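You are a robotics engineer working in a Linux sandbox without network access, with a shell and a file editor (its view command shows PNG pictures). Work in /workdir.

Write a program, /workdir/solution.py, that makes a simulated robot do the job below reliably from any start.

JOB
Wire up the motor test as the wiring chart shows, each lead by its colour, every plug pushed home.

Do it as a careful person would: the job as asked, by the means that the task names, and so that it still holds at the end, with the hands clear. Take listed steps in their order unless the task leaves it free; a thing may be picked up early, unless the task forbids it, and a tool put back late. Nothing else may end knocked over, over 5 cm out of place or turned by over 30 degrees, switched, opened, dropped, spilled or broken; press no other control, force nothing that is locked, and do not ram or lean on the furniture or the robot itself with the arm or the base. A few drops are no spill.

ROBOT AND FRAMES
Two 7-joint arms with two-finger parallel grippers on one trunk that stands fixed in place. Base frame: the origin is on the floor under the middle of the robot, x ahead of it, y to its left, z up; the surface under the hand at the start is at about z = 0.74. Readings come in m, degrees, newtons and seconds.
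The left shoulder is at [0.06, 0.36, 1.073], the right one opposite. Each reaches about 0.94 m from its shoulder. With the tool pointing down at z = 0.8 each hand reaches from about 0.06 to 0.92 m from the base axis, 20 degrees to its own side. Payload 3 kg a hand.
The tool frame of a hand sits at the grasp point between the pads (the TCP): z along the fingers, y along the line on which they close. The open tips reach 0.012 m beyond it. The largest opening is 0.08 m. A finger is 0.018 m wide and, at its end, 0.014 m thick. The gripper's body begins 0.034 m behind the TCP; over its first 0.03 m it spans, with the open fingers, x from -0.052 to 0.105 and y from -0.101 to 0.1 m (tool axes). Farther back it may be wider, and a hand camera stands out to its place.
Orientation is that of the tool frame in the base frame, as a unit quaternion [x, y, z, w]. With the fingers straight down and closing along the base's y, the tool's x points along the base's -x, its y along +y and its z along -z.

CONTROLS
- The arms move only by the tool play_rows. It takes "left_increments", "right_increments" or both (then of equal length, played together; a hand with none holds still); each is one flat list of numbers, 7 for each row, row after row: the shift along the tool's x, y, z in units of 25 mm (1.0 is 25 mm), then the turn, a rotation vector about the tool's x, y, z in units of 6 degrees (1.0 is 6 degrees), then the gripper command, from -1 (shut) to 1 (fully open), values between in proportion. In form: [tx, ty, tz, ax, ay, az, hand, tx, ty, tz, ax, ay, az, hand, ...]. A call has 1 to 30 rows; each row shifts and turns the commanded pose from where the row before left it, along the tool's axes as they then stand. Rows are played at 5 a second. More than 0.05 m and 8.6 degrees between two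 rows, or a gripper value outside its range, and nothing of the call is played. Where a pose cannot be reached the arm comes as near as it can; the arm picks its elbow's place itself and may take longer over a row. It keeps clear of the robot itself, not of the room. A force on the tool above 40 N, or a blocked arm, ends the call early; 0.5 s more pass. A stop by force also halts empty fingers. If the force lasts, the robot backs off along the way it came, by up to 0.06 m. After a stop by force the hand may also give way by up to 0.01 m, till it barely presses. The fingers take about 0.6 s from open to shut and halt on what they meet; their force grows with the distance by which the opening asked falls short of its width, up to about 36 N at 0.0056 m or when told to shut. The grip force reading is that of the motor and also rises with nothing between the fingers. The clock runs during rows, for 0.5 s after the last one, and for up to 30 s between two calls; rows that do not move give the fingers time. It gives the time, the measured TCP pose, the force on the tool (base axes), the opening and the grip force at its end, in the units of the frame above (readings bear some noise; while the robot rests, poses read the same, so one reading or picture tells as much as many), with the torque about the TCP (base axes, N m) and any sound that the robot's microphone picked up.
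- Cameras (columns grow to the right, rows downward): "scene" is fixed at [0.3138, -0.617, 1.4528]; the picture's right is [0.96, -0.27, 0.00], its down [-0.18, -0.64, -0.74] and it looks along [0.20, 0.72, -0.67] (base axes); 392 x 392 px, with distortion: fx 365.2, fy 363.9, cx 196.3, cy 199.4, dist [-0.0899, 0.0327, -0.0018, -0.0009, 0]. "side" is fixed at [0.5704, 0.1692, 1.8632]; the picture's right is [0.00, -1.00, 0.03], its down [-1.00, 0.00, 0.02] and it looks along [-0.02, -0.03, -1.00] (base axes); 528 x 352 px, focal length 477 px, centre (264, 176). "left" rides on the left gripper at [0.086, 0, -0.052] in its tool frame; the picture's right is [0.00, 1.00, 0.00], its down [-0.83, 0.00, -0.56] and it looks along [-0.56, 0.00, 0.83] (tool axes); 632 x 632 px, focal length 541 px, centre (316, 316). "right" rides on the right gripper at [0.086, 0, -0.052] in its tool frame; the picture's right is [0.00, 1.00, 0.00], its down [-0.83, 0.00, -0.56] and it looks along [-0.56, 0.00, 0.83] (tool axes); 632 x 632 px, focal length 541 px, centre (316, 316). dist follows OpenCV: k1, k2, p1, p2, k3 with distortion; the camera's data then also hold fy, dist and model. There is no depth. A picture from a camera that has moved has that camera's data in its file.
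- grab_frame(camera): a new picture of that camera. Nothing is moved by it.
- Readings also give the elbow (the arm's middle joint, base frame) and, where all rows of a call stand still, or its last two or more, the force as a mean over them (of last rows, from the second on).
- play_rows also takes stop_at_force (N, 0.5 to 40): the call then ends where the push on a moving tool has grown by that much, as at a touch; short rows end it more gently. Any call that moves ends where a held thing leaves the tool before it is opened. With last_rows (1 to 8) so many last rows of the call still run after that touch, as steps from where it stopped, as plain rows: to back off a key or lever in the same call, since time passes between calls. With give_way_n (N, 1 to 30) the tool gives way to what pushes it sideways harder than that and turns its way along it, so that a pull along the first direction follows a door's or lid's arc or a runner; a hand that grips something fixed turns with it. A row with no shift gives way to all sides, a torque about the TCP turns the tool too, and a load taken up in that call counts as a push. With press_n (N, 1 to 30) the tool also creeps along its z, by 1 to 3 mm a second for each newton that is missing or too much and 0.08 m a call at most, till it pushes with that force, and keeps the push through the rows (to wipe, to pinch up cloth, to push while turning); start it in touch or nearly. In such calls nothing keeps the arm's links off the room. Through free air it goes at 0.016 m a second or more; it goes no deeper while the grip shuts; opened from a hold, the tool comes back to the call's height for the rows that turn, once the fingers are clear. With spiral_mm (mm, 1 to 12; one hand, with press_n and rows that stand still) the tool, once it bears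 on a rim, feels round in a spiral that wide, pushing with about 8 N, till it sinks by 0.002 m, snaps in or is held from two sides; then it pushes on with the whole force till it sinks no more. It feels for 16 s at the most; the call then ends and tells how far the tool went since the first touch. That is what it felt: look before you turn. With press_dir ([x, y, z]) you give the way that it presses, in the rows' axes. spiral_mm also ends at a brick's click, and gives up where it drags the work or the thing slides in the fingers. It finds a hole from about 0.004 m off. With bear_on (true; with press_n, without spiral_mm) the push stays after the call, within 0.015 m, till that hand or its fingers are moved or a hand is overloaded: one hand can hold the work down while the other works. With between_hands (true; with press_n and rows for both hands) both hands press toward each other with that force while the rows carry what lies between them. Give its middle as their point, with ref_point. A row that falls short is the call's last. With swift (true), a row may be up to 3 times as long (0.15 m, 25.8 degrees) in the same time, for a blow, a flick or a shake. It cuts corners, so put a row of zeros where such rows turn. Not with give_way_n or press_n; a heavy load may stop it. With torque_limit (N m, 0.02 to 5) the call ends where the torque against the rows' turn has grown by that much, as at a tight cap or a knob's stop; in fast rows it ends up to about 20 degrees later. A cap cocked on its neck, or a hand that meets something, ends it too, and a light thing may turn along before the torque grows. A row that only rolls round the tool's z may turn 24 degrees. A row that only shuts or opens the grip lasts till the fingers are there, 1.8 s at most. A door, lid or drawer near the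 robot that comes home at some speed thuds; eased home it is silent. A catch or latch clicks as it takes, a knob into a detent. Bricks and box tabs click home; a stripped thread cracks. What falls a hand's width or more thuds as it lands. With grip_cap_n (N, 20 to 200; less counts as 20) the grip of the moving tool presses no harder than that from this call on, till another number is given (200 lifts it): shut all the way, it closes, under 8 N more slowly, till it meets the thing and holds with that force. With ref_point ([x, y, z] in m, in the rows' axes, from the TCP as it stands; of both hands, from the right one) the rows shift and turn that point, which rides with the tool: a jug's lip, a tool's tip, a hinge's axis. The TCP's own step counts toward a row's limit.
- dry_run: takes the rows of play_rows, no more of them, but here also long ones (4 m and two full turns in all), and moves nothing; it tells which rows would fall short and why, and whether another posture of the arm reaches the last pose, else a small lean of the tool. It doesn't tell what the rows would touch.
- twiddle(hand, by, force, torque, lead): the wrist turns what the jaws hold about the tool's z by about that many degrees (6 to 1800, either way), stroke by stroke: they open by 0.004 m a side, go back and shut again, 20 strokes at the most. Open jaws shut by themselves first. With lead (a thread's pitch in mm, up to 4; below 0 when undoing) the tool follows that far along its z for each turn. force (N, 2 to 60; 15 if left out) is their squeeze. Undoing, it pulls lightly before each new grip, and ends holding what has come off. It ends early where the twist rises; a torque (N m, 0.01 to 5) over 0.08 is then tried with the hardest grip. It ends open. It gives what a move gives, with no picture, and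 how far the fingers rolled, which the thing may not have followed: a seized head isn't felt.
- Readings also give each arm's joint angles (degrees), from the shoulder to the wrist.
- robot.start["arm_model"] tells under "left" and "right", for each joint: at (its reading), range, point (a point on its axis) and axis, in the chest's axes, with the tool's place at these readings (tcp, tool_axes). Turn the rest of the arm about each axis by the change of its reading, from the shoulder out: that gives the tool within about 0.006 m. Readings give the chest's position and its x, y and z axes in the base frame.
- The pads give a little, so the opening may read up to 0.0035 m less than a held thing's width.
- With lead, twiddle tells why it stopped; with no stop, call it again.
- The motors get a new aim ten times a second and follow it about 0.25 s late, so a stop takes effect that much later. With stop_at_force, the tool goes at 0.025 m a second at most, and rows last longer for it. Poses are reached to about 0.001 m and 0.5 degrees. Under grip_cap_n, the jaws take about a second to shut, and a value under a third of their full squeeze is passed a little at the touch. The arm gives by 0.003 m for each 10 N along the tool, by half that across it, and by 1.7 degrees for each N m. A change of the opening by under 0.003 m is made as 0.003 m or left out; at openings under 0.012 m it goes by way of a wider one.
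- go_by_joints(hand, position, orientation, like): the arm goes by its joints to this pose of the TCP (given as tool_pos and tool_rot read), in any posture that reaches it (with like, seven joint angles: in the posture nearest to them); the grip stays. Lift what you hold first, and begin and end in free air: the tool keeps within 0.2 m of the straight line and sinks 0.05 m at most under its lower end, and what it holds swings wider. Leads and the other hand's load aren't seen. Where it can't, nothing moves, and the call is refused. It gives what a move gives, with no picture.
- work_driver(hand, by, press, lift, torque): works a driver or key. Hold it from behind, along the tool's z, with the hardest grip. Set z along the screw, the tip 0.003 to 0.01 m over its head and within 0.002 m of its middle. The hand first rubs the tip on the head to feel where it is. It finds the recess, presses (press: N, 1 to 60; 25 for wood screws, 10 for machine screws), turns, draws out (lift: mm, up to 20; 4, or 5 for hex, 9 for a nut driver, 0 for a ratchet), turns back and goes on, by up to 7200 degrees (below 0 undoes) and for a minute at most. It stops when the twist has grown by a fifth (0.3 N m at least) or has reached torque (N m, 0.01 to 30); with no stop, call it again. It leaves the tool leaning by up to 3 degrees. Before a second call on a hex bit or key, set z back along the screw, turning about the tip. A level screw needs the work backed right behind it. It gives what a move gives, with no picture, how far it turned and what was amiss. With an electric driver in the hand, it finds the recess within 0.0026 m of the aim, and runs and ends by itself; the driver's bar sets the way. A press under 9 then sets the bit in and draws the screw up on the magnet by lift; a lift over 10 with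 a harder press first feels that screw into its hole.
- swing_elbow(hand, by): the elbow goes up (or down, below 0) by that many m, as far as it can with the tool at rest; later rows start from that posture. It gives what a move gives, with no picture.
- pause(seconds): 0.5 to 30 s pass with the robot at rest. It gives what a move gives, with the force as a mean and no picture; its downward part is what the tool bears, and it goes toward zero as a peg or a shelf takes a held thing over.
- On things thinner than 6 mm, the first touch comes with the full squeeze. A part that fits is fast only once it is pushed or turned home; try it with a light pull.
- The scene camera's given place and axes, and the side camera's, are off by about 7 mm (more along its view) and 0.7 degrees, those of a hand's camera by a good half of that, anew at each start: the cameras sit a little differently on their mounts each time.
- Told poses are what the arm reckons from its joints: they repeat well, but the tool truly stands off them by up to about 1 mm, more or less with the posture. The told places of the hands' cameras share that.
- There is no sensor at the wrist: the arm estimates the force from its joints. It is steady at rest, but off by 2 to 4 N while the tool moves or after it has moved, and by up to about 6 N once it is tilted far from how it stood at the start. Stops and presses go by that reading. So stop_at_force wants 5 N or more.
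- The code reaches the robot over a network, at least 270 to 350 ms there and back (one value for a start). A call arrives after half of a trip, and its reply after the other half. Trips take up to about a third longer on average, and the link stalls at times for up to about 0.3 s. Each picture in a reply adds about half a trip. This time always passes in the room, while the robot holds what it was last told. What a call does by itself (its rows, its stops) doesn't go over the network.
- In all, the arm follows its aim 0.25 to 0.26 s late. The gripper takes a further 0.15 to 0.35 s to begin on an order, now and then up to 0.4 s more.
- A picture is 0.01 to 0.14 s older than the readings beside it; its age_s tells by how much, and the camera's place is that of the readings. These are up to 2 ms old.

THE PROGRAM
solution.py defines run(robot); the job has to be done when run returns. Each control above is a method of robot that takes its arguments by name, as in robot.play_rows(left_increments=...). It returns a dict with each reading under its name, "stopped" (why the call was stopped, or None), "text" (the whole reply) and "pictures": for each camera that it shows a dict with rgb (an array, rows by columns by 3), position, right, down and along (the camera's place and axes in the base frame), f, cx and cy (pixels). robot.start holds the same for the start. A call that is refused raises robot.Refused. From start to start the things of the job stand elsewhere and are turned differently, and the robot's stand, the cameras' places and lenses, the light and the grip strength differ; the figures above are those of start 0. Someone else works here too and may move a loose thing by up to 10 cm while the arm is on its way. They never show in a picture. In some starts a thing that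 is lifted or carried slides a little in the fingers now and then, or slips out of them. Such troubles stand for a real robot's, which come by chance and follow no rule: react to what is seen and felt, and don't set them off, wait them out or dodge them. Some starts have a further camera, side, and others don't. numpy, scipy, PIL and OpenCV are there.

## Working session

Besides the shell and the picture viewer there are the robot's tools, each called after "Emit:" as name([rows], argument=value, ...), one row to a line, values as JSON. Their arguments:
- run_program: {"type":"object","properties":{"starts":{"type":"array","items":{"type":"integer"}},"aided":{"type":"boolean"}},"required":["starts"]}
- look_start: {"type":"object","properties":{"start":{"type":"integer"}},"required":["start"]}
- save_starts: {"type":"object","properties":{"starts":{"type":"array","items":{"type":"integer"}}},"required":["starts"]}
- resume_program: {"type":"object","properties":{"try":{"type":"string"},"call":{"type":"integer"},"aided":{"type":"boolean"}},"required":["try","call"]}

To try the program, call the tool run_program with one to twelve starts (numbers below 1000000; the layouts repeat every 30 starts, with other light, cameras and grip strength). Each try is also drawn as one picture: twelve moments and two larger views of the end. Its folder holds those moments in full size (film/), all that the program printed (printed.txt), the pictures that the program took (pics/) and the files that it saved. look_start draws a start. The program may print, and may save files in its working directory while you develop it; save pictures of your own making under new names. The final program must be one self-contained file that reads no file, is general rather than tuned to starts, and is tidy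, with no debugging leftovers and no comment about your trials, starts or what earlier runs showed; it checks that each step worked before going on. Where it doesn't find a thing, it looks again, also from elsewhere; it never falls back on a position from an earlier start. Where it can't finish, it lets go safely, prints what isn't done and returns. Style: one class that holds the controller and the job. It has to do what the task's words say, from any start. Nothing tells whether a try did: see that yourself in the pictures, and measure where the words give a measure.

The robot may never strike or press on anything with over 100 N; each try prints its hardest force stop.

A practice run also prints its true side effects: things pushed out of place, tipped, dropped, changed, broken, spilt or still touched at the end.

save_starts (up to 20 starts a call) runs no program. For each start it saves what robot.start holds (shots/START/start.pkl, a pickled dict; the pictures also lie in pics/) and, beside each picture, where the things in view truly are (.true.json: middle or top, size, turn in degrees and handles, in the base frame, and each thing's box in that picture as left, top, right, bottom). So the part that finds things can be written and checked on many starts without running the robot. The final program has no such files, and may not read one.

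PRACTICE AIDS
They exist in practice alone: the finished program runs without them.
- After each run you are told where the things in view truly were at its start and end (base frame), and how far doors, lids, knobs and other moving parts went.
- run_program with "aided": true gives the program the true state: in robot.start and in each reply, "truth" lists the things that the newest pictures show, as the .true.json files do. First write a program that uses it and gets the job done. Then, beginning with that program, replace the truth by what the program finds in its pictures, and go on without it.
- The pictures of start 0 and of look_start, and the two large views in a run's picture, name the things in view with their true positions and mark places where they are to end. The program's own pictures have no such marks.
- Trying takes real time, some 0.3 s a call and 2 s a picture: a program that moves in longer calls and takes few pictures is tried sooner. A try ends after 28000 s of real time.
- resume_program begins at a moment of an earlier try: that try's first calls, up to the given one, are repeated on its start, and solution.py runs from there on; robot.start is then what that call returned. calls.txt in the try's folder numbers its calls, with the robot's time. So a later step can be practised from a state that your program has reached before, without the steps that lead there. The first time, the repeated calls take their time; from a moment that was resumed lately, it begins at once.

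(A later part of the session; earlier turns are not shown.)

```bash
cd /workdir && sed -n 1,420p src/d_job.py
```

```text
    # ------------------------------------------------------------------ survey

    def photograph(self, targets):
        """Sends hands to viewpoints and takes a picture with each."""
        if any(self.twists(hand, target) for hand, target in targets.items()):
            self.clear_hands()
        self.move({hand: self.aloft(hand, target) for hand, target in targets.items()})
        return [self.snapshot(hand) for hand in targets]

    def survey(self):
        """Looks over the table and notes where the boxes, the leads and the loose plugs are."""
        shots = []
        for x, ys, tilt in ((0.62, (0.47, -0.36), 22), (0.68, (0.24, -0.1), 22), (0.53, (0.2, -0.14), 3)):
            shots += self.photograph({hand: self.viewpoint(np.array([x, y, LYING]), 0.5, tilt=tilt)
                                      for hand, y in zip(SIDE, ys)})
        if not self.cameras:
            self.cameras = {hand: self.calibrate([s for s in shots if s.hand == hand]) for hand in SIDE}
        self.overview = [self.develop(shot) for shot in shots]
        further = [(0.6, 0.17), (0.74, 0.3), (0.55, 0.33)]
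        while not self.find_boxes(self.overview):
            if not further:
                raise Setback("the boxes were not found")
            x, y = further.pop(0)
            self.overview += map(self.develop, self.photograph(
                {hand: self.viewpoint(np.array([x, y - 0.34 * (hand == "right"), LYING]), 0.46, tilt=12)
                 for hand in SIDE}))
        self.map_table()
        if not self.chart:
            self.consult_chart()
        self.surveyed = True

    def consult_chart(self):
        foot = np.mean([self.socket(name) for name in BACK_ROW], 0) + [0.2, 0, 0.07]
        for hand, shift, distance in (("left", 0, 0.52), ("right", 0, 0.52), ("left", 0.06, 0.46),
                                      ("right", -0.06, 0.58)):
            self.visit(hand, self.viewpoint(foot + [0, shift, 0], distance, -12 * SIDE[hand], -12))
            self.chart = self.read_chart(self.look(hand), foot)
            note(self.chart)  #D
            if self.chart:
                return
        raise Setback("the wiring chart could not be read")

    def map_table(self):
        """Notes where the overview shows clutter or no table, and where each lead lies."""
        floor = lattice(np.arange(0.16, 0.92, 0.002), np.arange(-0.62, 0.72, 0.002), TABLE)
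        bare, seen = np.zeros(floor.shape[:2], bool), np.zeros(floor.shape[:2], bool)
        cables = {colour: np.zeros(floor.shape[:2], bool) for colour in LEADS}
        for view in self.overview:
            where = pixels(view, floor)
            shown = sample(view.free * self.off_solids(view), where) > 0.99
            tones = sample(view.tones, where)
            shares = {colour: sample(self.share(view, colour), where) > 0.3 for colour in LEADS}
            wooden = (np.linalg.norm(tones[..., :2] - WOOD, axis=2) < 0.045) & (tones[..., 2] > -0.5)
            odd = cv2.morphologyEx((shown & ~wooden).astype("u1"), cv2.MORPH_OPEN, np.ones((9, 9))) > 0
            bare |= shown & ~odd
            seen |= shown
            for colour, share in shares.items():
                cables[colour] |= shown & share & ~odd
        self.clutter = floor[::3, ::3][(seen & ~bare)[::3, ::3]]
        self.cables = {colour: floor[lies & bare] for colour, lies in cables.items()}

    # ------------------------------------------------------------------ room for the hands

    def solids(self):
        """The boxes and the seated plugs as (origin, yaw, area, top)."""
        for name, box in self.boxes.items():
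            for top, area in [(BOXES[name]["top"], BOXES[name]["body"])] + BOXES[name]["humps"]:
                yield box.place, box.yaw, area, top
        for name in self.home:
            place = self.socket(name)
            yield place, 0, (-0.007, 0.007, -0.007, 0.007), place[2] + 0.042

    def gap(self, points):
        """Distance from each point to the nearest solid, sideways or down."""
        least = np.full(points.shape[:-1], 1.0)
        for origin, yaw, (x0, x1, y0, y1), top in self.solids():
            x, y, _ = np.moveaxis((points - origin) @ turned(yaw), -1, 0)
            beside = np.hypot(np.maximum(np.maximum(x0 - x, x - x1), 0), np.maximum(np.maximum(y0 - y, y - y1), 0))
            least = np.minimum(least, np.where(beside > 0, np.maximum(beside, points[..., 2] - top),
                                               points[..., 2] - top))
        return least

    @staticmethod
    def hand_points(place, attitude, opening):
        """Points on the underside of a hand: fingers first, then palm, bracket and camera."""
        fingers = [(x, side * (opening / 2 + y), z) for x in (-0.009, 0.009) for side in (-1, 1)
                   for y, z in ((0, 0.012), (0.013, 0.011), (0.018, -0.008), (0.026, -0.025))]
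        palm = [(x, y, z) for y in np.linspace(-0.1, 0.1, 21)
                for x, z in ((-0.012, -0.034), (0.012, -0.034), (-0.024, -0.05), (0.024, -0.05))]
        rest = [(x, y, z) for y in (-0.016, 0, 0.016) for x, z in (
            (-0.052, -0.046), (-0.03, -0.046), (0.09, -0.048), (0.072, -0.06), (0.106, -0.072))]
        return place + np.array(fingers + palm + rest) @ tool_axes(attitude).T

    @staticmethod
    def nearest(points, others):
        """Distance from each point to the nearest of the others, as seen from above."""
        return cKDTree(others[:, :2]).query(points[..., :2])[0] if len(others) else np.ones(points.shape[:-1])

    def plugging_yaw(self, hand, name, anchor):
        """The yaw in which a hand has room at a socket and lets the cable fall clear of the others.

        The cable leaves by the hand's back, which should face the robot and the lead's other end.
        """
        place = self.socket(name) + UP * PROUD
        low, high = self.yaw_range(hand, place)

        def cost(yaw):
            room = self.gap(self.hand_points(place, (yaw, 0, 0), 0.024)[16:]).min()
            away = abs(wrap(yaw - bearing(anchor - place)))
            return (1e4 * max(0.008 - room, 0) + 0.06 * abs(SIDE[hand] * yaw - 60) + 0.3 * abs(wrap(yaw - 180))
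                    + 0.4 * span(anchor, place) * away + 0.5 * max(away - 110, 0))

        return min(SIDE[hand] * np.arange(max(low + 15, -200), high - 5, 5), key=cost)

    @staticmethod
    def turning_place(hand, wish):
        """The place nearest to the wish in which both wrists can do their part in turning a plug."""
        x = np.clip(wish[0], 0.44, 0.55)
        return np.array([x, SIDE[hand] * np.clip(SIDE[hand] * wish[1], 0.4 - 0.62 * x, 0.28), TURNING_HEIGHT])

    def free_spot(self, hand, colour, anchor, sockets):
        """Open table within the cable's reach of the anchor, from where a hand can serve a socket."""
        spots = lattice(np.arange(0.3, 0.76, 0.02), np.arange(-0.42, 0.48, 0.02), LYING).reshape(-1, 3)
        lying = [points for other, points in self.cables.items() if other != colour]
        room = np.minimum(self.gap(spots * [1, 1, 0]), self.nearest(spots, self.clutter) + 0.04)
        apart = self.nearest(spots, np.concatenate(lying + [np.zeros((0, 3))]))
        takers = [h for h in SIDE if any(self.reaches(h, self.socket(name)) for name in sockets)]

        def strain(taker, spot):
            low, high = self.yaw_range(taker, spot)
            yaw = SIDE[taker] * self.wrist_yaw(taker, bearing(anchor - spot))
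            return (150 * max(span(spot, self.shoulder(taker)) - 0.7, 0) + 0.2 * max(low + 25 - yaw, yaw + 25 - high, 0)
                    + 100 * max(-0.2 - SIDE[taker] * spot[1], 0))

        def cost(k):
            spot, length = spots[k], span(spots[k], anchor)
            turning = self.turning_place(hand, spot + 0.17 * heading(bearing(anchor - spot)))
            return (100 * max(0.11 - room[k], 0) + 200 * max(0.07 - room[k], 0) + 60 * max(0.06 - apart[k], 0)
                    + 200 * max(length - 0.32, 0) + 5 * abs(length - 0.24) + 50 * max(0.34 - spot[0], 0)
                    + 200 * max(span(spot, turning) - 0.23, 0) + min([25] + [strain(h, spot) for h in takers])
                    + sum(4 for used in self.used_spots[colour] if span(used, spot) < 0.05)
                    + 200 * max(abs(span(spot, self.shoulder(hand)) - 0.49) - 0.15, 0))

        best = min(range(len(spots)), key=cost)
        note("spot", spots[best], "cost %.1f room %.3f apart %.3f anchor %.3f" % (cost(best), room[best], apart[best], span(spots[best], anchor)))  #D
        return spots[best]

    # ------------------------------------------------------------------ picking up

    def open_sockets(self, colour):
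        return [name for name in self.chart[colour] if name not in self.home]

    def anchor(self, colour):
        """Where the other end of a lead is: in its socket, or where it was laid."""
        seated = [name for name in self.chart[colour] if name in self.home]
        return self.socket(seated[0]) if seated else self.laid.get(colour)

    def sight_plugs(self, views, colour, least=0.4, grounds=(TABLE,)):
        """The loose plugs of a colour that the views show at least so clearly, each once."""
        plugs = [plug for view, ground in product(views, grounds) for plug in self.find_plugs(view, colour, ground)]
        kept = []
        for plug in sorted(plugs, key=lambda p: -p.score):
            if (plug.score > least and any(self.reaches(hand, plug.front) for hand in SIDE)
                    and all(span(self.middle(plug), self.middle(other)) > 0.02 for other in kept)):
                kept.append(plug)
        return kept[:len(self.open_sockets(colour))]

    @staticmethod
    def middle(plug):
        return plug.front - plug.axis * BARREL / 2

    def hindrance(self, plug, slide, run_up):
        """Rates what lies on a plug or beside it where the pads take it, and what bulks where they land."""
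        view, frame = plug.view, turned(bearing(plug.axis))
        others = np.max([self.share(view, colour) for colour in LEADS if colour != plug.colour], 0)
        anything = np.maximum(others, self.share(view, plug.colour))

        def seen(image, xs, ys, lift=0.0):
            spots = lattice(np.arange(*xs) / 1000 + slide, np.arange(*ys) / 1000, lift)
            return sample(image, pixels(view, self.middle(plug) + spots @ frame.T))

        across = seen(others, (-10, 11), (-4, 5), 0.004).mean()
        sides = [(9 * side, 29 * side, side) for side in (-1, 1)]
        beside = max(seen(anything, (-10, 11), ys)[:, :16].mean() for ys in sides)
        landing = (1000 * run_up - 14 - 12 * (run_up > 0), 1000 * run_up + 14)
        bulk = max(cv2.blur(seen(anything, landing, ys), (9, 9)).max() for ys in sides)
        note("   hindrance", slide, run_up, "%.2f %.2f %.2f" % (across, beside, bulk)) if bulk > 0.6 else None  #D
        return 60 * max(across - 0.02, 0) + 3 * beside + 40 * max(bulk - 0.75, 0)

    def grasps(self, plug):
        """Ways to take a plug, each with a cost; a flipped grasp only serves to lay it elsewhere."""
        sockets, ways = self.open_sockets(plug.colour), []
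        stretches = {hand: min(span(self.socket(name), self.shoulder(hand)) for name in sockets) for hand in SIDE}
        for slide, run_up, toll in ((0, 0, 0), (-0.004, 0, 0.8), (0, 0.04, 3), (0, 0.06, 4), (0, -0.045, 8)):
            hindrance = toll + self.hindrance(plug, slide, run_up)
            for hand, flip, skew, roll in product(SIDE, (0, 180), (0, -12, 12, -24, 24), (0, -3, 3, -6, 6)):
                attitude = np.array([self.wrist_yaw(hand, bearing(-plug.axis) + flip + skew), roll, 0])
                place = self.middle(plug) + plug.axis * slide - tool_axes(attitude)[:, 2] * BITE
                landing, opening = place + run_up * plug.axis, 0.02 + 0.0004 * abs(skew)
                if not all(self.reaches(hand, point, attitude[0]) for point in (place, landing)):
                    continue
                points = np.array([self.hand_points(point, attitude, opening) for point in (place, landing)])
                gaps = self.gap(points)
                room = min(gaps[:, :16].min() - 0.001, gaps[:, 16:].min())
                if room < -0.001:
                    continue
                direct = not flip and stretches[hand] < REACH
                tried = [miss for miss in self.misses if span(miss.place, place) < 0.012]
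                cost = (hindrance + abs(skew) / 12 * (1 + 2 * bool(run_up)) + abs(roll) / 4 + 8 * (not direct)
                        + 1500 * max(0.004 - room, 0) + 5 * (1 - plug.score) + 2 * span(place, self.shoulder(hand))
                        + 100 * direct * max(stretches[hand] - 0.73, 0) + 100 * max(-0.25 - SIDE[hand] * place[1], 0)
                        + min(0.15 * (self.nearest(points, self.clutter) < 0.008).sum(), 5)
                        + sum(1 + 5 * (miss.run_up == run_up) * (1 + (np.abs(miss.attitude - attitude).max() < 10))
                              for miss in tried))
                ways.append(Thing(hand=hand, plug=plug, place=place, attitude=attitude, opening=opening,
                                  run_up=run_up, direct=direct, cost=cost))
        return ways

    def best_grasp(self, plugs):
        return min((way for plug in plugs for way in self.grasps(plug)), key=lambda way: way.cost, default=None)

    def search(self, colour):
        """Looks over the table, first where the lead is expected, till a plug can be taken."""
        expected = self.laid.get(colour)
        spots = [(0.45, 0.22), (0.45, -0.12), (0.66, 0.42), (0.66, -0.32), (0.7, 0.05), (0.4, 0.5), (0.4, -0.4)]
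        if expected is not None:
            spots = [expected[:2] + [0.04, 0]] + sorted(spots, key=lambda spot: span(spot, expected))
        views = []
        for spot in spots:
            hand = min(SIDE, key=lambda h: (SIDE[h] * spot[1] < -0.2, min(
                span(self.socket(name), self.shoulder(h)) for name in self.open_sockets(colour))))
            self.visit(hand, self.viewpoint(np.array([*spot, LYING]), 0.4, tilt=15))
            views.append(self.look(hand))
            grasp = self.best_grasp(self.sight_plugs(views[-1:], colour))
            if grasp:
                return grasp
        grasp = self.best_grasp(self.sight_plugs(views, colour, 0.25, GROUNDS))
        if grasp is None:
            raise Setback(f"no {colour} plug could be found and taken")
        return grasp

    def approach(self, colour):
        """Brings a hand over a loose plug of this colour and gives the grasp, as seen from there."""
        seen = [] if colour in self.laid else self.sight_plugs(self.overview, colour)
        grasp = self.best_grasp(seen) or self.search(colour)
        for _ in range(5):
            hand = grasp.hand
            hover = goal(grasp.place + UP * 0.1, (grasp.attitude[0], 0, 0), grasp.opening)
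            if not self.visit(hand, hover):
                self.misses.append(grasp)
                raise Setback(f"the hand did not get over the {colour} plug")
            view = self.look(hand)
            grasp = self.best_grasp(self.sight_plugs([view], colour) or [
                plug for plug in self.find_plugs(view, colour, grasp.plug.ground)
                if span(self.middle(plug), self.middle(grasp.plug)) < 0.012])
            if grasp is None:
                grasp = self.search(colour)
            elif (grasp.hand == hand and span(grasp.place, hover.place) < 0.05
                  and abs(grasp.attitude[0] - hover.attitude[0]) < 50):
                return grasp
        raise Setback(f"the {colour} plug did not stay in sight")

    def creep(self, hand, target):
        """Moves gently to a goal; tells whether nothing was in the way."""
        for _ in range(2):
            self.move({hand: [goal(target.place, target.attitude, step=0.005)]}, stop_at_force=10)
            if np.linalg.norm(self.place(hand) - target.place) < 0.0025:
                return True
        return False

    def take(self, grasp):
        """Comes down round a plug and shuts; a run-up along the table first shoves aside what lies close."""
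        hand, landing = grasp.hand, grasp.place + grasp.run_up * grasp.plug.axis
        height = 0.07 if self.nearest(landing, self.clutter) < 0.13 else 0.035
        self.must_move({hand: [goal(landing + UP * height, grasp.attitude, grasp.opening)]})
        if not self.creep(hand, goal(landing, grasp.attitude)) or (grasp.run_up and not self.creep(hand, grasp)):
            return False
        if 0.008 < self.set_fingers(hand, 0) < 0.0128:
            return True
        self.set_fingers(hand, grasp.opening)
        return False

    def pick(self, colour):
        """Lifts a loose plug of this colour off the table and gives the grasp."""
        grasp = self.approach(colour)
        hand = grasp.hand
        note("grasp", colour, hand, grasp.place, grasp.attitude.round(), "RUNUP" * bool(grasp.run_up), grasp.run_up, "cost %.1f score %.2f" % (grasp.cost, grasp.plug.score), self.middle(grasp.plug), round(bearing(grasp.plug.axis)), "TRUE", true_plugs(colour))  #D
        if not self.take(grasp):
            self.misses.append(grasp)
            raise Setback(f"the fingers did not close on the {colour} plug alone")
        axes, way = self.axes(hand), np.sign(grasp.plug.axis @ self.axes(hand)[:, 0])
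        middle = (self.middle(grasp.plug) - self.place(hand)) @ axes * [1, 0, 1]
        self.held[hand] = Thing(colour=colour, axis=np.array([way, 0, 0]), front=middle + [way * BARREL / 2, 0, 0])
        self.carry(hand, [goal(grasp.place + UP * 0.05, grasp.attitude, step=0.015),
                          goal([*self.lifting_spot(grasp)[:2], 0.97], (grasp.attitude[0], 0, 0), step=0.02)])
        self.untwist(hand)
        return grasp

    def lifting_spot(self, grasp):
        """Where to lift a plug so that its cable stays slack and drags no box along.

        A cable that touches a box may lie under its edge, and is drawn straight up from there.
        """
        colour = grasp.plug.colour
        if len(self.open_sockets(colour)) == 1:
            way = self.anchor(colour) - grasp.place
            return grasp.place + unit(way) * max(span(way, (0, 0)) - 0.24, 0)
        cable = self.cables.get(colour, np.zeros((0, 3)))
        cable = cable[within((cable - grasp.place) @ turned(bearing(grasp.plug.axis)), (-0.27, 0, -0.13, 0.13))]
        touching = cable[self.gap(cable * [1, 1, 0]) < 0.014]
        if len(touching) < 4:
            return grasp.place
        self.surveyed = False
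        snag = touching.mean(0)
        snag += 0.04 * heading(bearing(snag - min((self.on_box(box, 0.035, 0) for box in self.boxes.values()),
                                                  key=lambda middle: span(middle, snag))))
        note("outward", len(touching), touching.mean(0), snag, self.reaches(grasp.hand, snag, grasp.attitude[0]))  #D
        return snag if self.reaches(grasp.hand, snag, grasp.attitude[0]) else grasp.place

    def carry(self, hand, goals, others=None):
        """Moves a held plug and makes sure that it came along."""
        arrived = self.move({hand: goals, **(others or {})})
        if self.width(hand) < 0.007:
            raise Setback(f"the {self.held.pop(hand).colour} plug slipped out of the fingers")
        if not arrived:
            raise Setback("an arm did not get where it was sent")

    def lay_out(self, hand, socket, later):
        """Peels a lead off the table and lands its free plug on open table near the first socket."""
        colour, start, shoulder = self.held[hand].colour, self.place(hand), self.shoulder(hand)
        spot = self.free_spot(hand, colour, socket, later)

        def above(point, height, inset=0.05):
            way = heading(bearing(point - shoulder))
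            reach = np.clip(span(point, shoulder) - inset, 0.28, 0.66 - 0.9 * max(height - 1.24, 0))
            return goal([*(shoulder + way * reach)[:2], height], (20 * SIDE[hand], 0, 0), step=0.035)

        self.cables.pop(colour, None)
        self.laid[colour] = spot
        self.carry(hand, [above(start, TABLE + HANG, 0), above(start, TABLE + HANG + 0.11),
                          above(spot, TABLE + HANG + 0.11), above(spot, TABLE + HANG + 0.01)])
        return self.turning_place(hand, spot + 0.17 * heading(bearing(socket - spot)))

    def put_down(self, hand):
        """Lays the held plug on open table, its back toward the lead's other end, and lets it go."""
        held = self.held[hand]
        anchor = self.anchor(held.colour)
        anchor = self.place(hand) if anchor is None else anchor
        spot = self.free_spot(hand, held.colour, anchor, self.open_sockets(held.colour))
        low, high = self.yaw_range(hand, spot)
        yaw = self.wrist_yaw(hand, bearing(anchor - spot) + 180 * (held.axis[0] < -0.5))
        yaw = SIDE[hand] * np.clip(SIDE[hand] * yaw, low + 10, high - 10)
        depth = max(0.012, *(held.front[2] + held.axis[2] * length + radius
                             for length, radius in ((PIN, 0.002), (0, RADIUS), (-0.042, 0.004))))
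        self.visit(hand, goal([*spot[:2], TABLE + depth + 0.04], (yaw, 0, 0)))
        self.creep(hand, goal([*spot[:2], TABLE + depth + 0.002], (yaw, 0, 0)))
        del self.held[hand]
        self.laid[held.colour] = spot
        self.used_spots[held.colour].append(spot)
        self.set_fingers(hand, 0.026)
        self.rise(hand, 0.87)

    # ------------------------------------------------------------------ turning a plug in the hand

    def held_plug(self, hand):
        held, axes = self.held[hand], self.axes(hand)
        return Thing(colour=held.colour, front=self.place(hand) + axes @ held.front, axis=axes @ held.axis)

    def slant(self, hand):
        """The angle from the fingers to the held plug, counted toward the camera."""
        return bearing(self.held[hand].axis[::-2])

    def sits_well(self, hand):
        """Whether the held plug points along the fingers and stands out as far as it should."""
        held = self.held[hand]
        return (abs(self.slant(hand)) < 18 and abs(held.front[2] - PROUD) < 0.007
                and abs(self.middle(held)[0]) < 0.006)

    def refit(self, view, plug, leeway):
        """Corrects the place of a plug that is between a hand's fingers, if its face shows clearly."""
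        side = view.tool_axes[:, 1]
        fit = self.fit_plug(view, plug, np.column_stack([plug.axis, side, np.cross(plug.axis, side)]), leeway)
        best = fit if fit.face > 0.45 else plug  #D
        note("held", "score %.2f sides %.2f face %.2f" % (getattr(plug, "score", 0), fit.sides, fit.face), "front", ((best.front - view.tool) @ view.tool_axes * 1000).round(1), "slant %.1f" % np.degrees(np.arctan2(*(best.axis @ view.tool_axes)[::2])), "TRUE", [((np.array(c) - view.tool) @ view.tool_axes * 1000).round(1).tolist() + [y, t] for c, y, t in true_plugs(plug.colour) if span(c, view.tool) < 0.05 and abs(c[2] - view.tool[2]) < 0.04])  #D
        return fit if fit.face > 0.45 else plug

    def sight_held(self, hand):
        """Looks how the held plug sits between the pads by now; gives the view."""
        view, plug = self.look(hand), self.held_plug(hand)
        found = self.find_held(view, plug, range(-100, 101, 5))
        self.note_held(hand, self.refit(view, found if found.score > 1.3 else plug, (1, 1, 1, 0.1, 0.3)))
        return view

    def note_held(self, hand, plug):
        axes = self.axes(hand)
        self.held[hand] = Thing(colour=plug.colour, front=(plug.front - self.place(hand)) @ axes,
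                                axis=unit(plug.axis @ axes * [1, 0, 1]))

    def turn_plug(self, hand, where, across=False):
        """Has the other hand hold the pin while this one takes the barrel from behind, or across."""
        helper, yaw, clearance = OTHER[hand], 90 * SIDE[hand], 0.0046

        def pointing(plug):
            return bearing([-plug.axis[2], plug.axis[1] * -SIDE[hand]]) % 360

        def at_pin(plug, back):
            attitude = (yaw, 0, pointing(plug) - 200)
            return goal(plug.front + plug.axis * clearance - tool_axes(attitude)[:, 2] * (0.012 + back), attitude,
                        0.026, 0.045 if back else 0.02)

        wanted = Thing(front=where, axis=tool_axes((yaw, 0, 125))[:, 2])
        for _ in range(4):
            slant = self.slant(hand)
            if not -25 < slant < 108:
                raise Setback(f"the {self.held[hand].colour} plug lay the wrong way in the fingers")
            attitude = (yaw, 0, np.clip(125 - slant, 25, 125))
            self.carry(hand, [goal(where - tool_axes(attitude) @ self.held[hand].front, attitude, step=0.03)],
                       {helper: [at_pin(wanted, 0.2)]})
            self.sight_held(hand)
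            plug = self.held_plug(hand)
```

```bash
cd /workdir && sed -n 420,700p src/d_job.py; cat src/z_dev.py; cat build.py
```

```text
            plug = self.held_plug(hand)
            if abs(self.slant(hand) - slant) < 10:
                self.must_move({helper: [at_pin(plug, 0.03), at_pin(plug, 0)]})
                width = self.set_fingers(helper, 0)
                if 0.0012 < width < 0.0045:
                    break
                clearance += 0.0013 if width > 0.0045 else -0.001
                self.set_fingers(helper, 0.026)
                self.move({helper: [at_pin(plug, 0.12)]})
        else:
            raise Setback(f"the pin of the {plug.colour} plug was missed")
        try:
            self.set_fingers(hand, 0.03)
            attitude = (yaw, 0, pointing(plug) - 90 * across)
            grip = np.array([BARREL / 2, 0, 0.008] if across else [0, 0, PROUD])
            self.must_move({hand: [goal(plug.front - tool_axes(attitude) @ grip, attitude)]})
            plug = self.refit(self.look(hand), plug, (2, 1.5, 1.5, 0.2, 2))
            self.note_held(hand, plug)
            if np.abs(self.held[hand].front - grip).max() > 0.0015:
                self.must_move({hand: [goal(plug.front - tool_axes(attitude) @ grip, attitude)]})
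                self.note_held(hand, plug)
        finally:
            width = self.set_fingers(hand, 0)
            self.set_fingers(helper, 0.026)
            self.move({helper: [at_pin(plug, 0.06)]})
        if not 0.009 < width < 0.0128:
            raise Setback(f"the {plug.colour} plug was not taken over")
        self.carry(hand, [goal(self.place(hand), (yaw / 2, 0, 0))], {helper: [self.parking(helper)]})

    # ------------------------------------------------------------------ plugging in

    def tip_in_hand(self, hand):
        """The tip of the held pin in the tool's axes; pictures show it too far along the line of sight."""
        held = self.held[hand]
        return held.front + held.axis * PIN + self.tip_error[hand] * np.array([0.7, 0, -1])

    def tip(self, hand):
        return self.place(hand) + self.axes(hand) @ self.tip_in_hand(hand)

    def over(self, hand, hole, height, yaw, step=0.045):
        """The goal in which the held plug stands upright with its tip this high over the hole."""
        attitude = (yaw, 0, -self.slant(hand))
        return goal(hole + UP * height - tool_axes(attitude) @ self.tip_in_hand(hand), attitude, step=step)

    def sight_socket(self, hand, name, yaw, lift):
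        """Looks at a socket from above, or from beside where it glares; gives its hole and the view."""
        hole = self.socket(name)
        for shift in ((0, 0, 0), (0, 0.04, 0), (0, -0.04, 0), (0.04, 0, 0.02)):
            self.carry(hand, lift + [self.over(hand, hole + turned(yaw) @ shift, 0.065, yaw, 0.03)])
            view, lift = self.sight_held(hand), []
            found, clearness = self.find_ring(view, hole, 0.016)
            note("ring", ((found - hole) * 1000).round(1), "%.2f" % clearness)  #D
            if not self.sits_well(hand):
                raise Slid(f"the {self.held[hand].colour} plug slid in the fingers")
            if clearness > (0.08 if name in self.doubted and span(found, hole) < 0.006 else 0.14):
                self.boxes[name.split()[0]].place += found - hole
                self.surveyed = self.surveyed and span(found, hole) < 0.008
                return found, view
        self.doubted.add(name)
        self.surveyed = False
        raise Setback(f"the socket {name} was not where it had been")

    def line_up(self, hand, name, yaw):
        """Clears a socket of cables and brings the pin close over it; gives the place of its hole."""
        high, lift = self.over(hand, self.socket(name), 0.97 - PROUD - PIN - self.socket(name)[2], yaw), []
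        if self.twists(hand, high):
            self.swing_to(hand, high)
        for length in (0.014, 0.02, 0.026, None):
            hole, view = self.sight_socket(hand, name, yaw, lift)
            way = self.cable_over(view, hole, self.laid)
            if way is None or length is None:
                break
            lift = self.sweep(hand, hole, yaw, way, length)
        self.carry(hand, [self.over(hand, hole, 0.04, yaw, 0.03), self.over(hand, hole, 0.014, yaw, 0.02)])
        closer, clearness = self.find_ring(self.sight_held(hand), hole, 0.004)
        note("ring", ((closer - hole) * 1000).round(1), "%.2f" % clearness)  #D
        if not self.sits_well(hand):
            raise Slid(f"the {self.held[hand].colour} plug slid in the fingers")
        return closer if clearness > 0.08 else hole

    def sweep(self, hand, hole, yaw, way, length):
        """Pushes a cable off a socket with the held plug's pin; gives the goals that lift it again."""
        def room(way):
            end = self.over(hand, hole + way * length, 0, yaw)
            return self.gap(self.hand_points(end.place, end.attitude, 0.012)).min()

        way = way if room(way) > min(0.002, room(-way)) else -way
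        start, end = hole - way * 0.011, hole + way * length
        note("sweep", way, length, room(way))  #D
        self.carry(hand, [self.over(hand, start, 0.04, yaw, 0.03), self.over(hand, start, 0.012, yaw, 0.02)])
        self.move({hand: [self.over(hand, start, 0.0005, yaw, 0.004), self.over(hand, end, 0.0005, yaw, 0.004)]},
                  stop_at_force=8)
        return [self.over(hand, end - way * 0.003, 0.01, yaw, 0.005), self.over(hand, end, 0.04, yaw, 0.03)]

    def insert(self, hand, name):
        """Presses the held plug into a socket and lets go of it there."""
        colour = self.held[hand].colour
        yaw = self.plugging_yaw(hand, name, self.anchor(colour))
        note("insert", name, hand, "yaw", yaw)  #D
        hole = self.line_up(hand, name, yaw)
        for mouth in self.feel_for(hand, hole, yaw):
            snapped, stayed = self.press(hand, 26)
            if snapped and stayed:
                self.tip_error[hand] += 0.4 * np.clip(hole[2] - PIN - self.tip(hand)[2], -0.002, 0.002)
                break
            if snapped or self.tip(hand)[2] < mouth[2] - 0.0065:
                if not self.ease_home(hand, mouth, yaw, snapped):
                    self.stuck.add(name)
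                break
        else:
            raise Slid(f"the {colour} plug did not find the socket {name}")
        note("home", name, name not in self.stuck, ((self.tip(hand) - hole) @ tool_axes((yaw, 0, 0)) * 1000).round(1), "tip_error %.1f" % (1000 * self.tip_error[hand]))  #D
        self.home[name] = colour
        del self.held[hand]
        self.set_fingers(hand, 0.024)
        self.move({hand: [goal(self.place(hand) + UP * 0.03, self.attitude(hand), step=0.015),
                          goal([*self.place(hand)[:2], 0.99], self.attitude(hand))]})

    def feel_for(self, hand, hole, yaw):
        """Pecks round a hole with the pin; yields the place of its mouth whenever the pin sinks in.

        The picture tells the tip's place only along a slanting line of sight, so the height of a
        touch beside the hole also tells how far beside it was.
        """
        sight = self.axes(hand) @ (self.tip_in_hand(hand) - CAMERA_PLACE)
        slant = sight * [1, 1, 0] / -sight[2]
        ahead = unit(slant)
        aside = np.cross(UP, ahead)
        touches = []
        for forth, side in ((0, 0), (0, 0), (1.3, 0), (-1.3, 0), (0, 1.4), (0, -1.4), (2.6, 0), (-2.6, 0),
                            (1.3, 1.4), (-1.3, -1.4), (1.3, -1.4), (-1.3, 1.4)):
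            late = min(touches, default=0)
            mouth = hole + (forth * ahead + side * aside) / 1000 + 0.7 * late * slant - UP * late
            for _ in range(2):
                self.carry(hand, [self.over(hand, mouth, 0.003, yaw, 0.005)])
                if span(self.tip(hand), mouth) < 0.0006:
                    break
            stroke = (mouth - UP * 0.0055 - self.tip(hand)) @ self.axes(hand)
            start = self.tip(hand)  #D
            depth = 0
            for stroke in (stroke, 0.003 * unit(stroke), 0.003 * unit(stroke)):
                ran = self.play({hand: [self.row(hand, stroke / 2)] * 2}, 1)
                before, depth = depth, mouth[2] - self.tip(hand)[2]
                note("peck", (forth, side), "start", ((start - mouth) * 1000).round(1), "end", ((self.tip(hand) - mouth) * 1000).round(1), "depth %.1f" % ((depth + late) * 1000), "F", self.force(hand))  #D
                if not (ran and max(0.0018, before + 0.0005) < depth < 0.0047):
                    break
            if ran and depth >= 0.0047:
                yield mouth
            touches.append(min(depth + late, 0.002))
            self.play({hand: [self.row(hand, 0.013 * UP @ self.axes(hand))]})
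            if min(touches) < -0.005:
                return

    def press(self, hand, push):
        """Pushes the held plug down and eases off; tells whether it snapped, and whether it stayed down."""
        way = (-UP @ self.axes(hand)).tolist()
        ran = self.play({hand: [self.row(hand)] * 8}, press_n=push, press_dir=way)
        snapped, deepest = "snap" in str(self.state.get("heard")), self.place(hand)[2]
        note("press", push, snapped, self.tip(hand), "F", self.force(hand), "w", self.width(hand))  #D
        self.play({hand: [self.row(hand)] * 4}, press_n=4, press_dir=way)
        note("rise %.2f" % (1000 * (self.place(hand)[2] - deepest)), "SPRANG" * bool(self.place(hand)[2] >= deepest + 0.0003), self.state.get("heard"))  #D
        return snapped, not ran or self.place(hand)[2] < deepest + 0.0003

    def ease_home(self, hand, mouth, yaw, snapped):
        """Lets a plug that binds in its socket right itself, takes it anew and presses again."""
        for _ in range(3):
            standing = Thing(colour=self.held[hand].colour, axis=-UP,
                             front=np.append(mouth[:2], self.held_plug(hand).front[2]))
            self.set_fingers(hand, 0.018)
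            standing = self.refit(self.look(hand), standing, (2, 1.5, 1, 2, 2))
            self.move({hand: [goal(standing.front + UP * PROUD, (yaw, 0, 0))]})
            if self.set_fingers(hand, 0) < 0.007:
                raise Setback(f"the {standing.colour} plug fell out of its socket")
            self.note_held(hand, standing)
            heard, stayed = self.press(hand, 30)
            snapped = snapped or heard
            if snapped and stayed:
                return True
        return False

    # ------------------------------------------------------------------ the job

    def wire(self, colour):
        """Brings one loose plug of this colour into a socket, or to where it is easier to take."""
        sockets, grasp = self.open_sockets(colour), self.pick(colour)
        hand = grasp.hand
        name = min(sockets, key=lambda n: (not self.reaches(hand, self.socket(n)),
                                           n in BACK_ROW, span(self.socket(n), self.shoulder(hand))))
        if len(sockets) == 2:
            where = self.lay_out(hand, self.socket(name), [n for n in sockets if n != name or not grasp.direct])
        else:
            where = self.turning_place(hand, self.anchor(colour) + [-0.15, -0.04 * SIDE[hand], 0])
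        if not grasp.direct:
            return self.put_down(hand)
        for _ in range(3):
            if not self.sits_well(hand):
                self.turn_plug(hand, where)
            try:
                return self.insert(hand, name)
            except Setback as setback:
                note("SLID", setback)  #D
                trouble = setback
            if hand not in self.held:
                raise trouble
            self.untwist(hand)
            if not isinstance(trouble, Slid):
                break
        # Let go upright, a plug may stay hanging on a pad by its cable.
        self.surveyed = False
        self.turn_plug(hand, where, across=True)
        raise trouble

    def recover(self):
        """Lays down what is held and lifts the hands."""
        for hand in SIDE:
            if hand in self.held and self.width(hand) < 0.007:
                del self.held[hand]
            if hand not in self.held:
                self.opening[hand] = max(self.opening[hand], 0.024)
            self.rise(hand, 0.95)
        for hand in list(self.held):
            self.put_down(hand)

    def next_lead(self, vain):
        """The front sockets come first, as the cables fall toward the robot; a troublesome lead waits."""
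        leads = [colour for colour in LEADS if self.open_sockets(colour) and vain[colour] < 12]
        return min(leads, default=None, key=lambda colour: (
            vain[colour] // 6, len(self.open_sockets(colour)),
            sum(name in BACK_ROW for name in self.chart[colour]), span(*map(self.socket, self.chart[colour]))))

    def check_seated(self):
        """Looks at every seated plug, and takes those that are gone off the list."""
        self.survey()
        note("seated", {name: round(max(self.stands_at(view, self.socket(name), c) for view in self.overview), 2) for name, c in self.home.items()})  #D
        gone = [name for name, colour in self.home.items()
                if all(self.stands_at(view, self.socket(name), colour) < 0.45 for view in self.overview)]
        for name in gone:
            del self.home[name]
            self.stuck.discard(name)
        return not gone

    def work(self):
        """Wires lead after lead; after setbacks it takes a new look at the table."""
        vain, setbacks = dict.fromkeys([None, *LEADS], 0), 0
        while vain[None] < 5:
            colour, seated = None, len(self.home)
            try:
                self.recover()
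                if not self.surveyed:
                    self.survey()
                colour = self.next_lead(vain)
                if setbacks >= DEV_SETBACKS or self.state["clock"] > 1900:  #D
                    self.check_seated()  #D
                    break  #D
                if colour:
                    note("=====", colour, self.open_sockets(colour))  #D
                    self.wire(colour)
                elif self.check_seated():
                    break
            except (Setback, ValueError) as setback:
                note("SETBACK", setback, "" if isinstance(setback, Setback) else __import__("traceback").format_exc())  #D
                setbacks += 1
                self.surveyed = self.surveyed and setbacks % 3 > 0
            vain[colour] += len(self.home) <= seated
        self.finish()

    def finish(self):
        """Lets go, takes the hands clear and says how far the job got."""
        for step in (self.recover, self.clear_hands):
            try:
                step()
            except (Setback, ValueError) as setback:
                print(f"While clearing up: {setback}.")
        undone = ([f"no {colour} plug in {name}" for colour in self.chart for name in self.open_sockets(colour)]
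                  + [f"the plug in {name} may not be home" for name in sorted(self.stuck)])
        if not self.chart:
            undone = ["nothing is wired, as the boxes or the chart could not be made out"]
        print("Not done: " + "; ".join(undone) + "." if undone else "All plugs are home as the chart shows.")
import os, pickle, time, builtins  #D
np.set_printoptions(precision=4, suppress=True, linewidth=250)  #D
_LOG = open("log.txt", "a") if "/runs/" in os.getcwd() else None  #D
_TAPE = [None]  #D
def note(*a):  #D
    t = _TAPE[0]  #D
    s = " ".join(str(x) for x in a).replace("array", "").replace("np.float64", "").replace("np.float32", "")  #D
    builtins.print(("%3d %4.0f " % (t.n, t.clock) if t else "") + s, file=_LOG, flush=True)  #D
class Tape:  #D
    def __init__(s, robot, replay=None, upto=0):  #D
        s.r, s.n, s.clock, s.upto, s.truth = robot, 0, 0, upto, None  #D
        s.Refused = robot.Refused if robot else KeyError  #D
        s.old = []  #D
        if replay:  #D
            f = open(replay + "/tape.pkl", "rb")  #D
            try:  #D
                while len(s.old) <= upto: s.old.append(pickle.load(f))  #D
            except EOFError: pass  #D
        s.out = open("tape.pkl", "wb") if robot else None  #D
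        s.start = s.keep("start", {}, None if replay else robot.start)  #D
        _TAPE[0] = s  #D
    def keep(s, name, kw, reply):  #D
        if reply is None:  #D
            name0, kw, packed = s.old[s.n]  #D
            assert name0 == name, (s.n, name0, name)  #D
            reply = packed if isinstance(packed, str) else dict(packed, pictures={k: dict(p, rgb=cv2.imdecode(p["rgb"], 1)) for k, p in packed.get("pictures", {}).items()})  #D
        else:  #D
            packed = reply if isinstance(reply, str) else dict(reply, pictures={k: dict(p, rgb=cv2.imencode(".png", p["rgb"])[1]) for k, p in (reply.get("pictures") or {}).items()})  #D
        if s.out: pickle.dump((name, kw, packed), s.out); s.out.flush()  #D
        if isinstance(reply, str): raise s.Refused(reply)  #D
        s.clock = reply.get("clock", s.clock) or s.clock; s.truth = reply.get("truth", s.truth)  #D
        return reply  #D
    def __getattr__(s, name):  #D
        def call(**kw):  #D
            s.n += 1  #D
            if s.n <= s.upto and s.n < len(s.old): return s.keep(name, kw, None)  #D
            if s.r is None: raise SystemExit("end of tape")  #D
            try: reply = getattr(s.r, name)(**kw)  #D
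            except s.Refused as e: reply = str(e)  #D
            return s.keep(name, kw, reply)  #D
        return call  #D
def true_plugs(colour):  #D
    t = _TAPE[0]  #D
    return [(x["centre"], x["yaw"] - 90, x["tilt"]) for x in (t and t.truth or []) if x["name"] == colour + " plug"]  #D
DEV_SETBACKS = 6  #D
import sys,glob,re
mode=sys.argv[1] if len(sys.argv)>1 else 'dev'
src=''.join(open(f).read() for f in sorted(glob.glob('/workdir/src/*.py')))
if mode=='final':
    src=''.join(l for l in src.splitlines(True) if not l.rstrip().endswith('#D')).rstrip()+'\n\n\ndef run(robot):\n    Wiring(robot).work()\n'
else:
    rep='%r, %d'%('/workdir/runs/'+sys.argv[2],int(sys.argv[3])) if len(sys.argv)>3 else 'None'
    src+='\ndef run(robot):\n    try: Wiring(Tape(robot, %s)).%s()\n    except Exception:\n        import traceback; note(traceback.format_exc()); raise\n'%(rep,'survey' if mode=='survey' else 'work')
open('/workdir/dev/sol.py','w').write(src)
if mode!='lib': open('/workdir/solution.py','w').write(src)
compile(src,'s','exec'); print(len(src.splitlines()),'lines')
```

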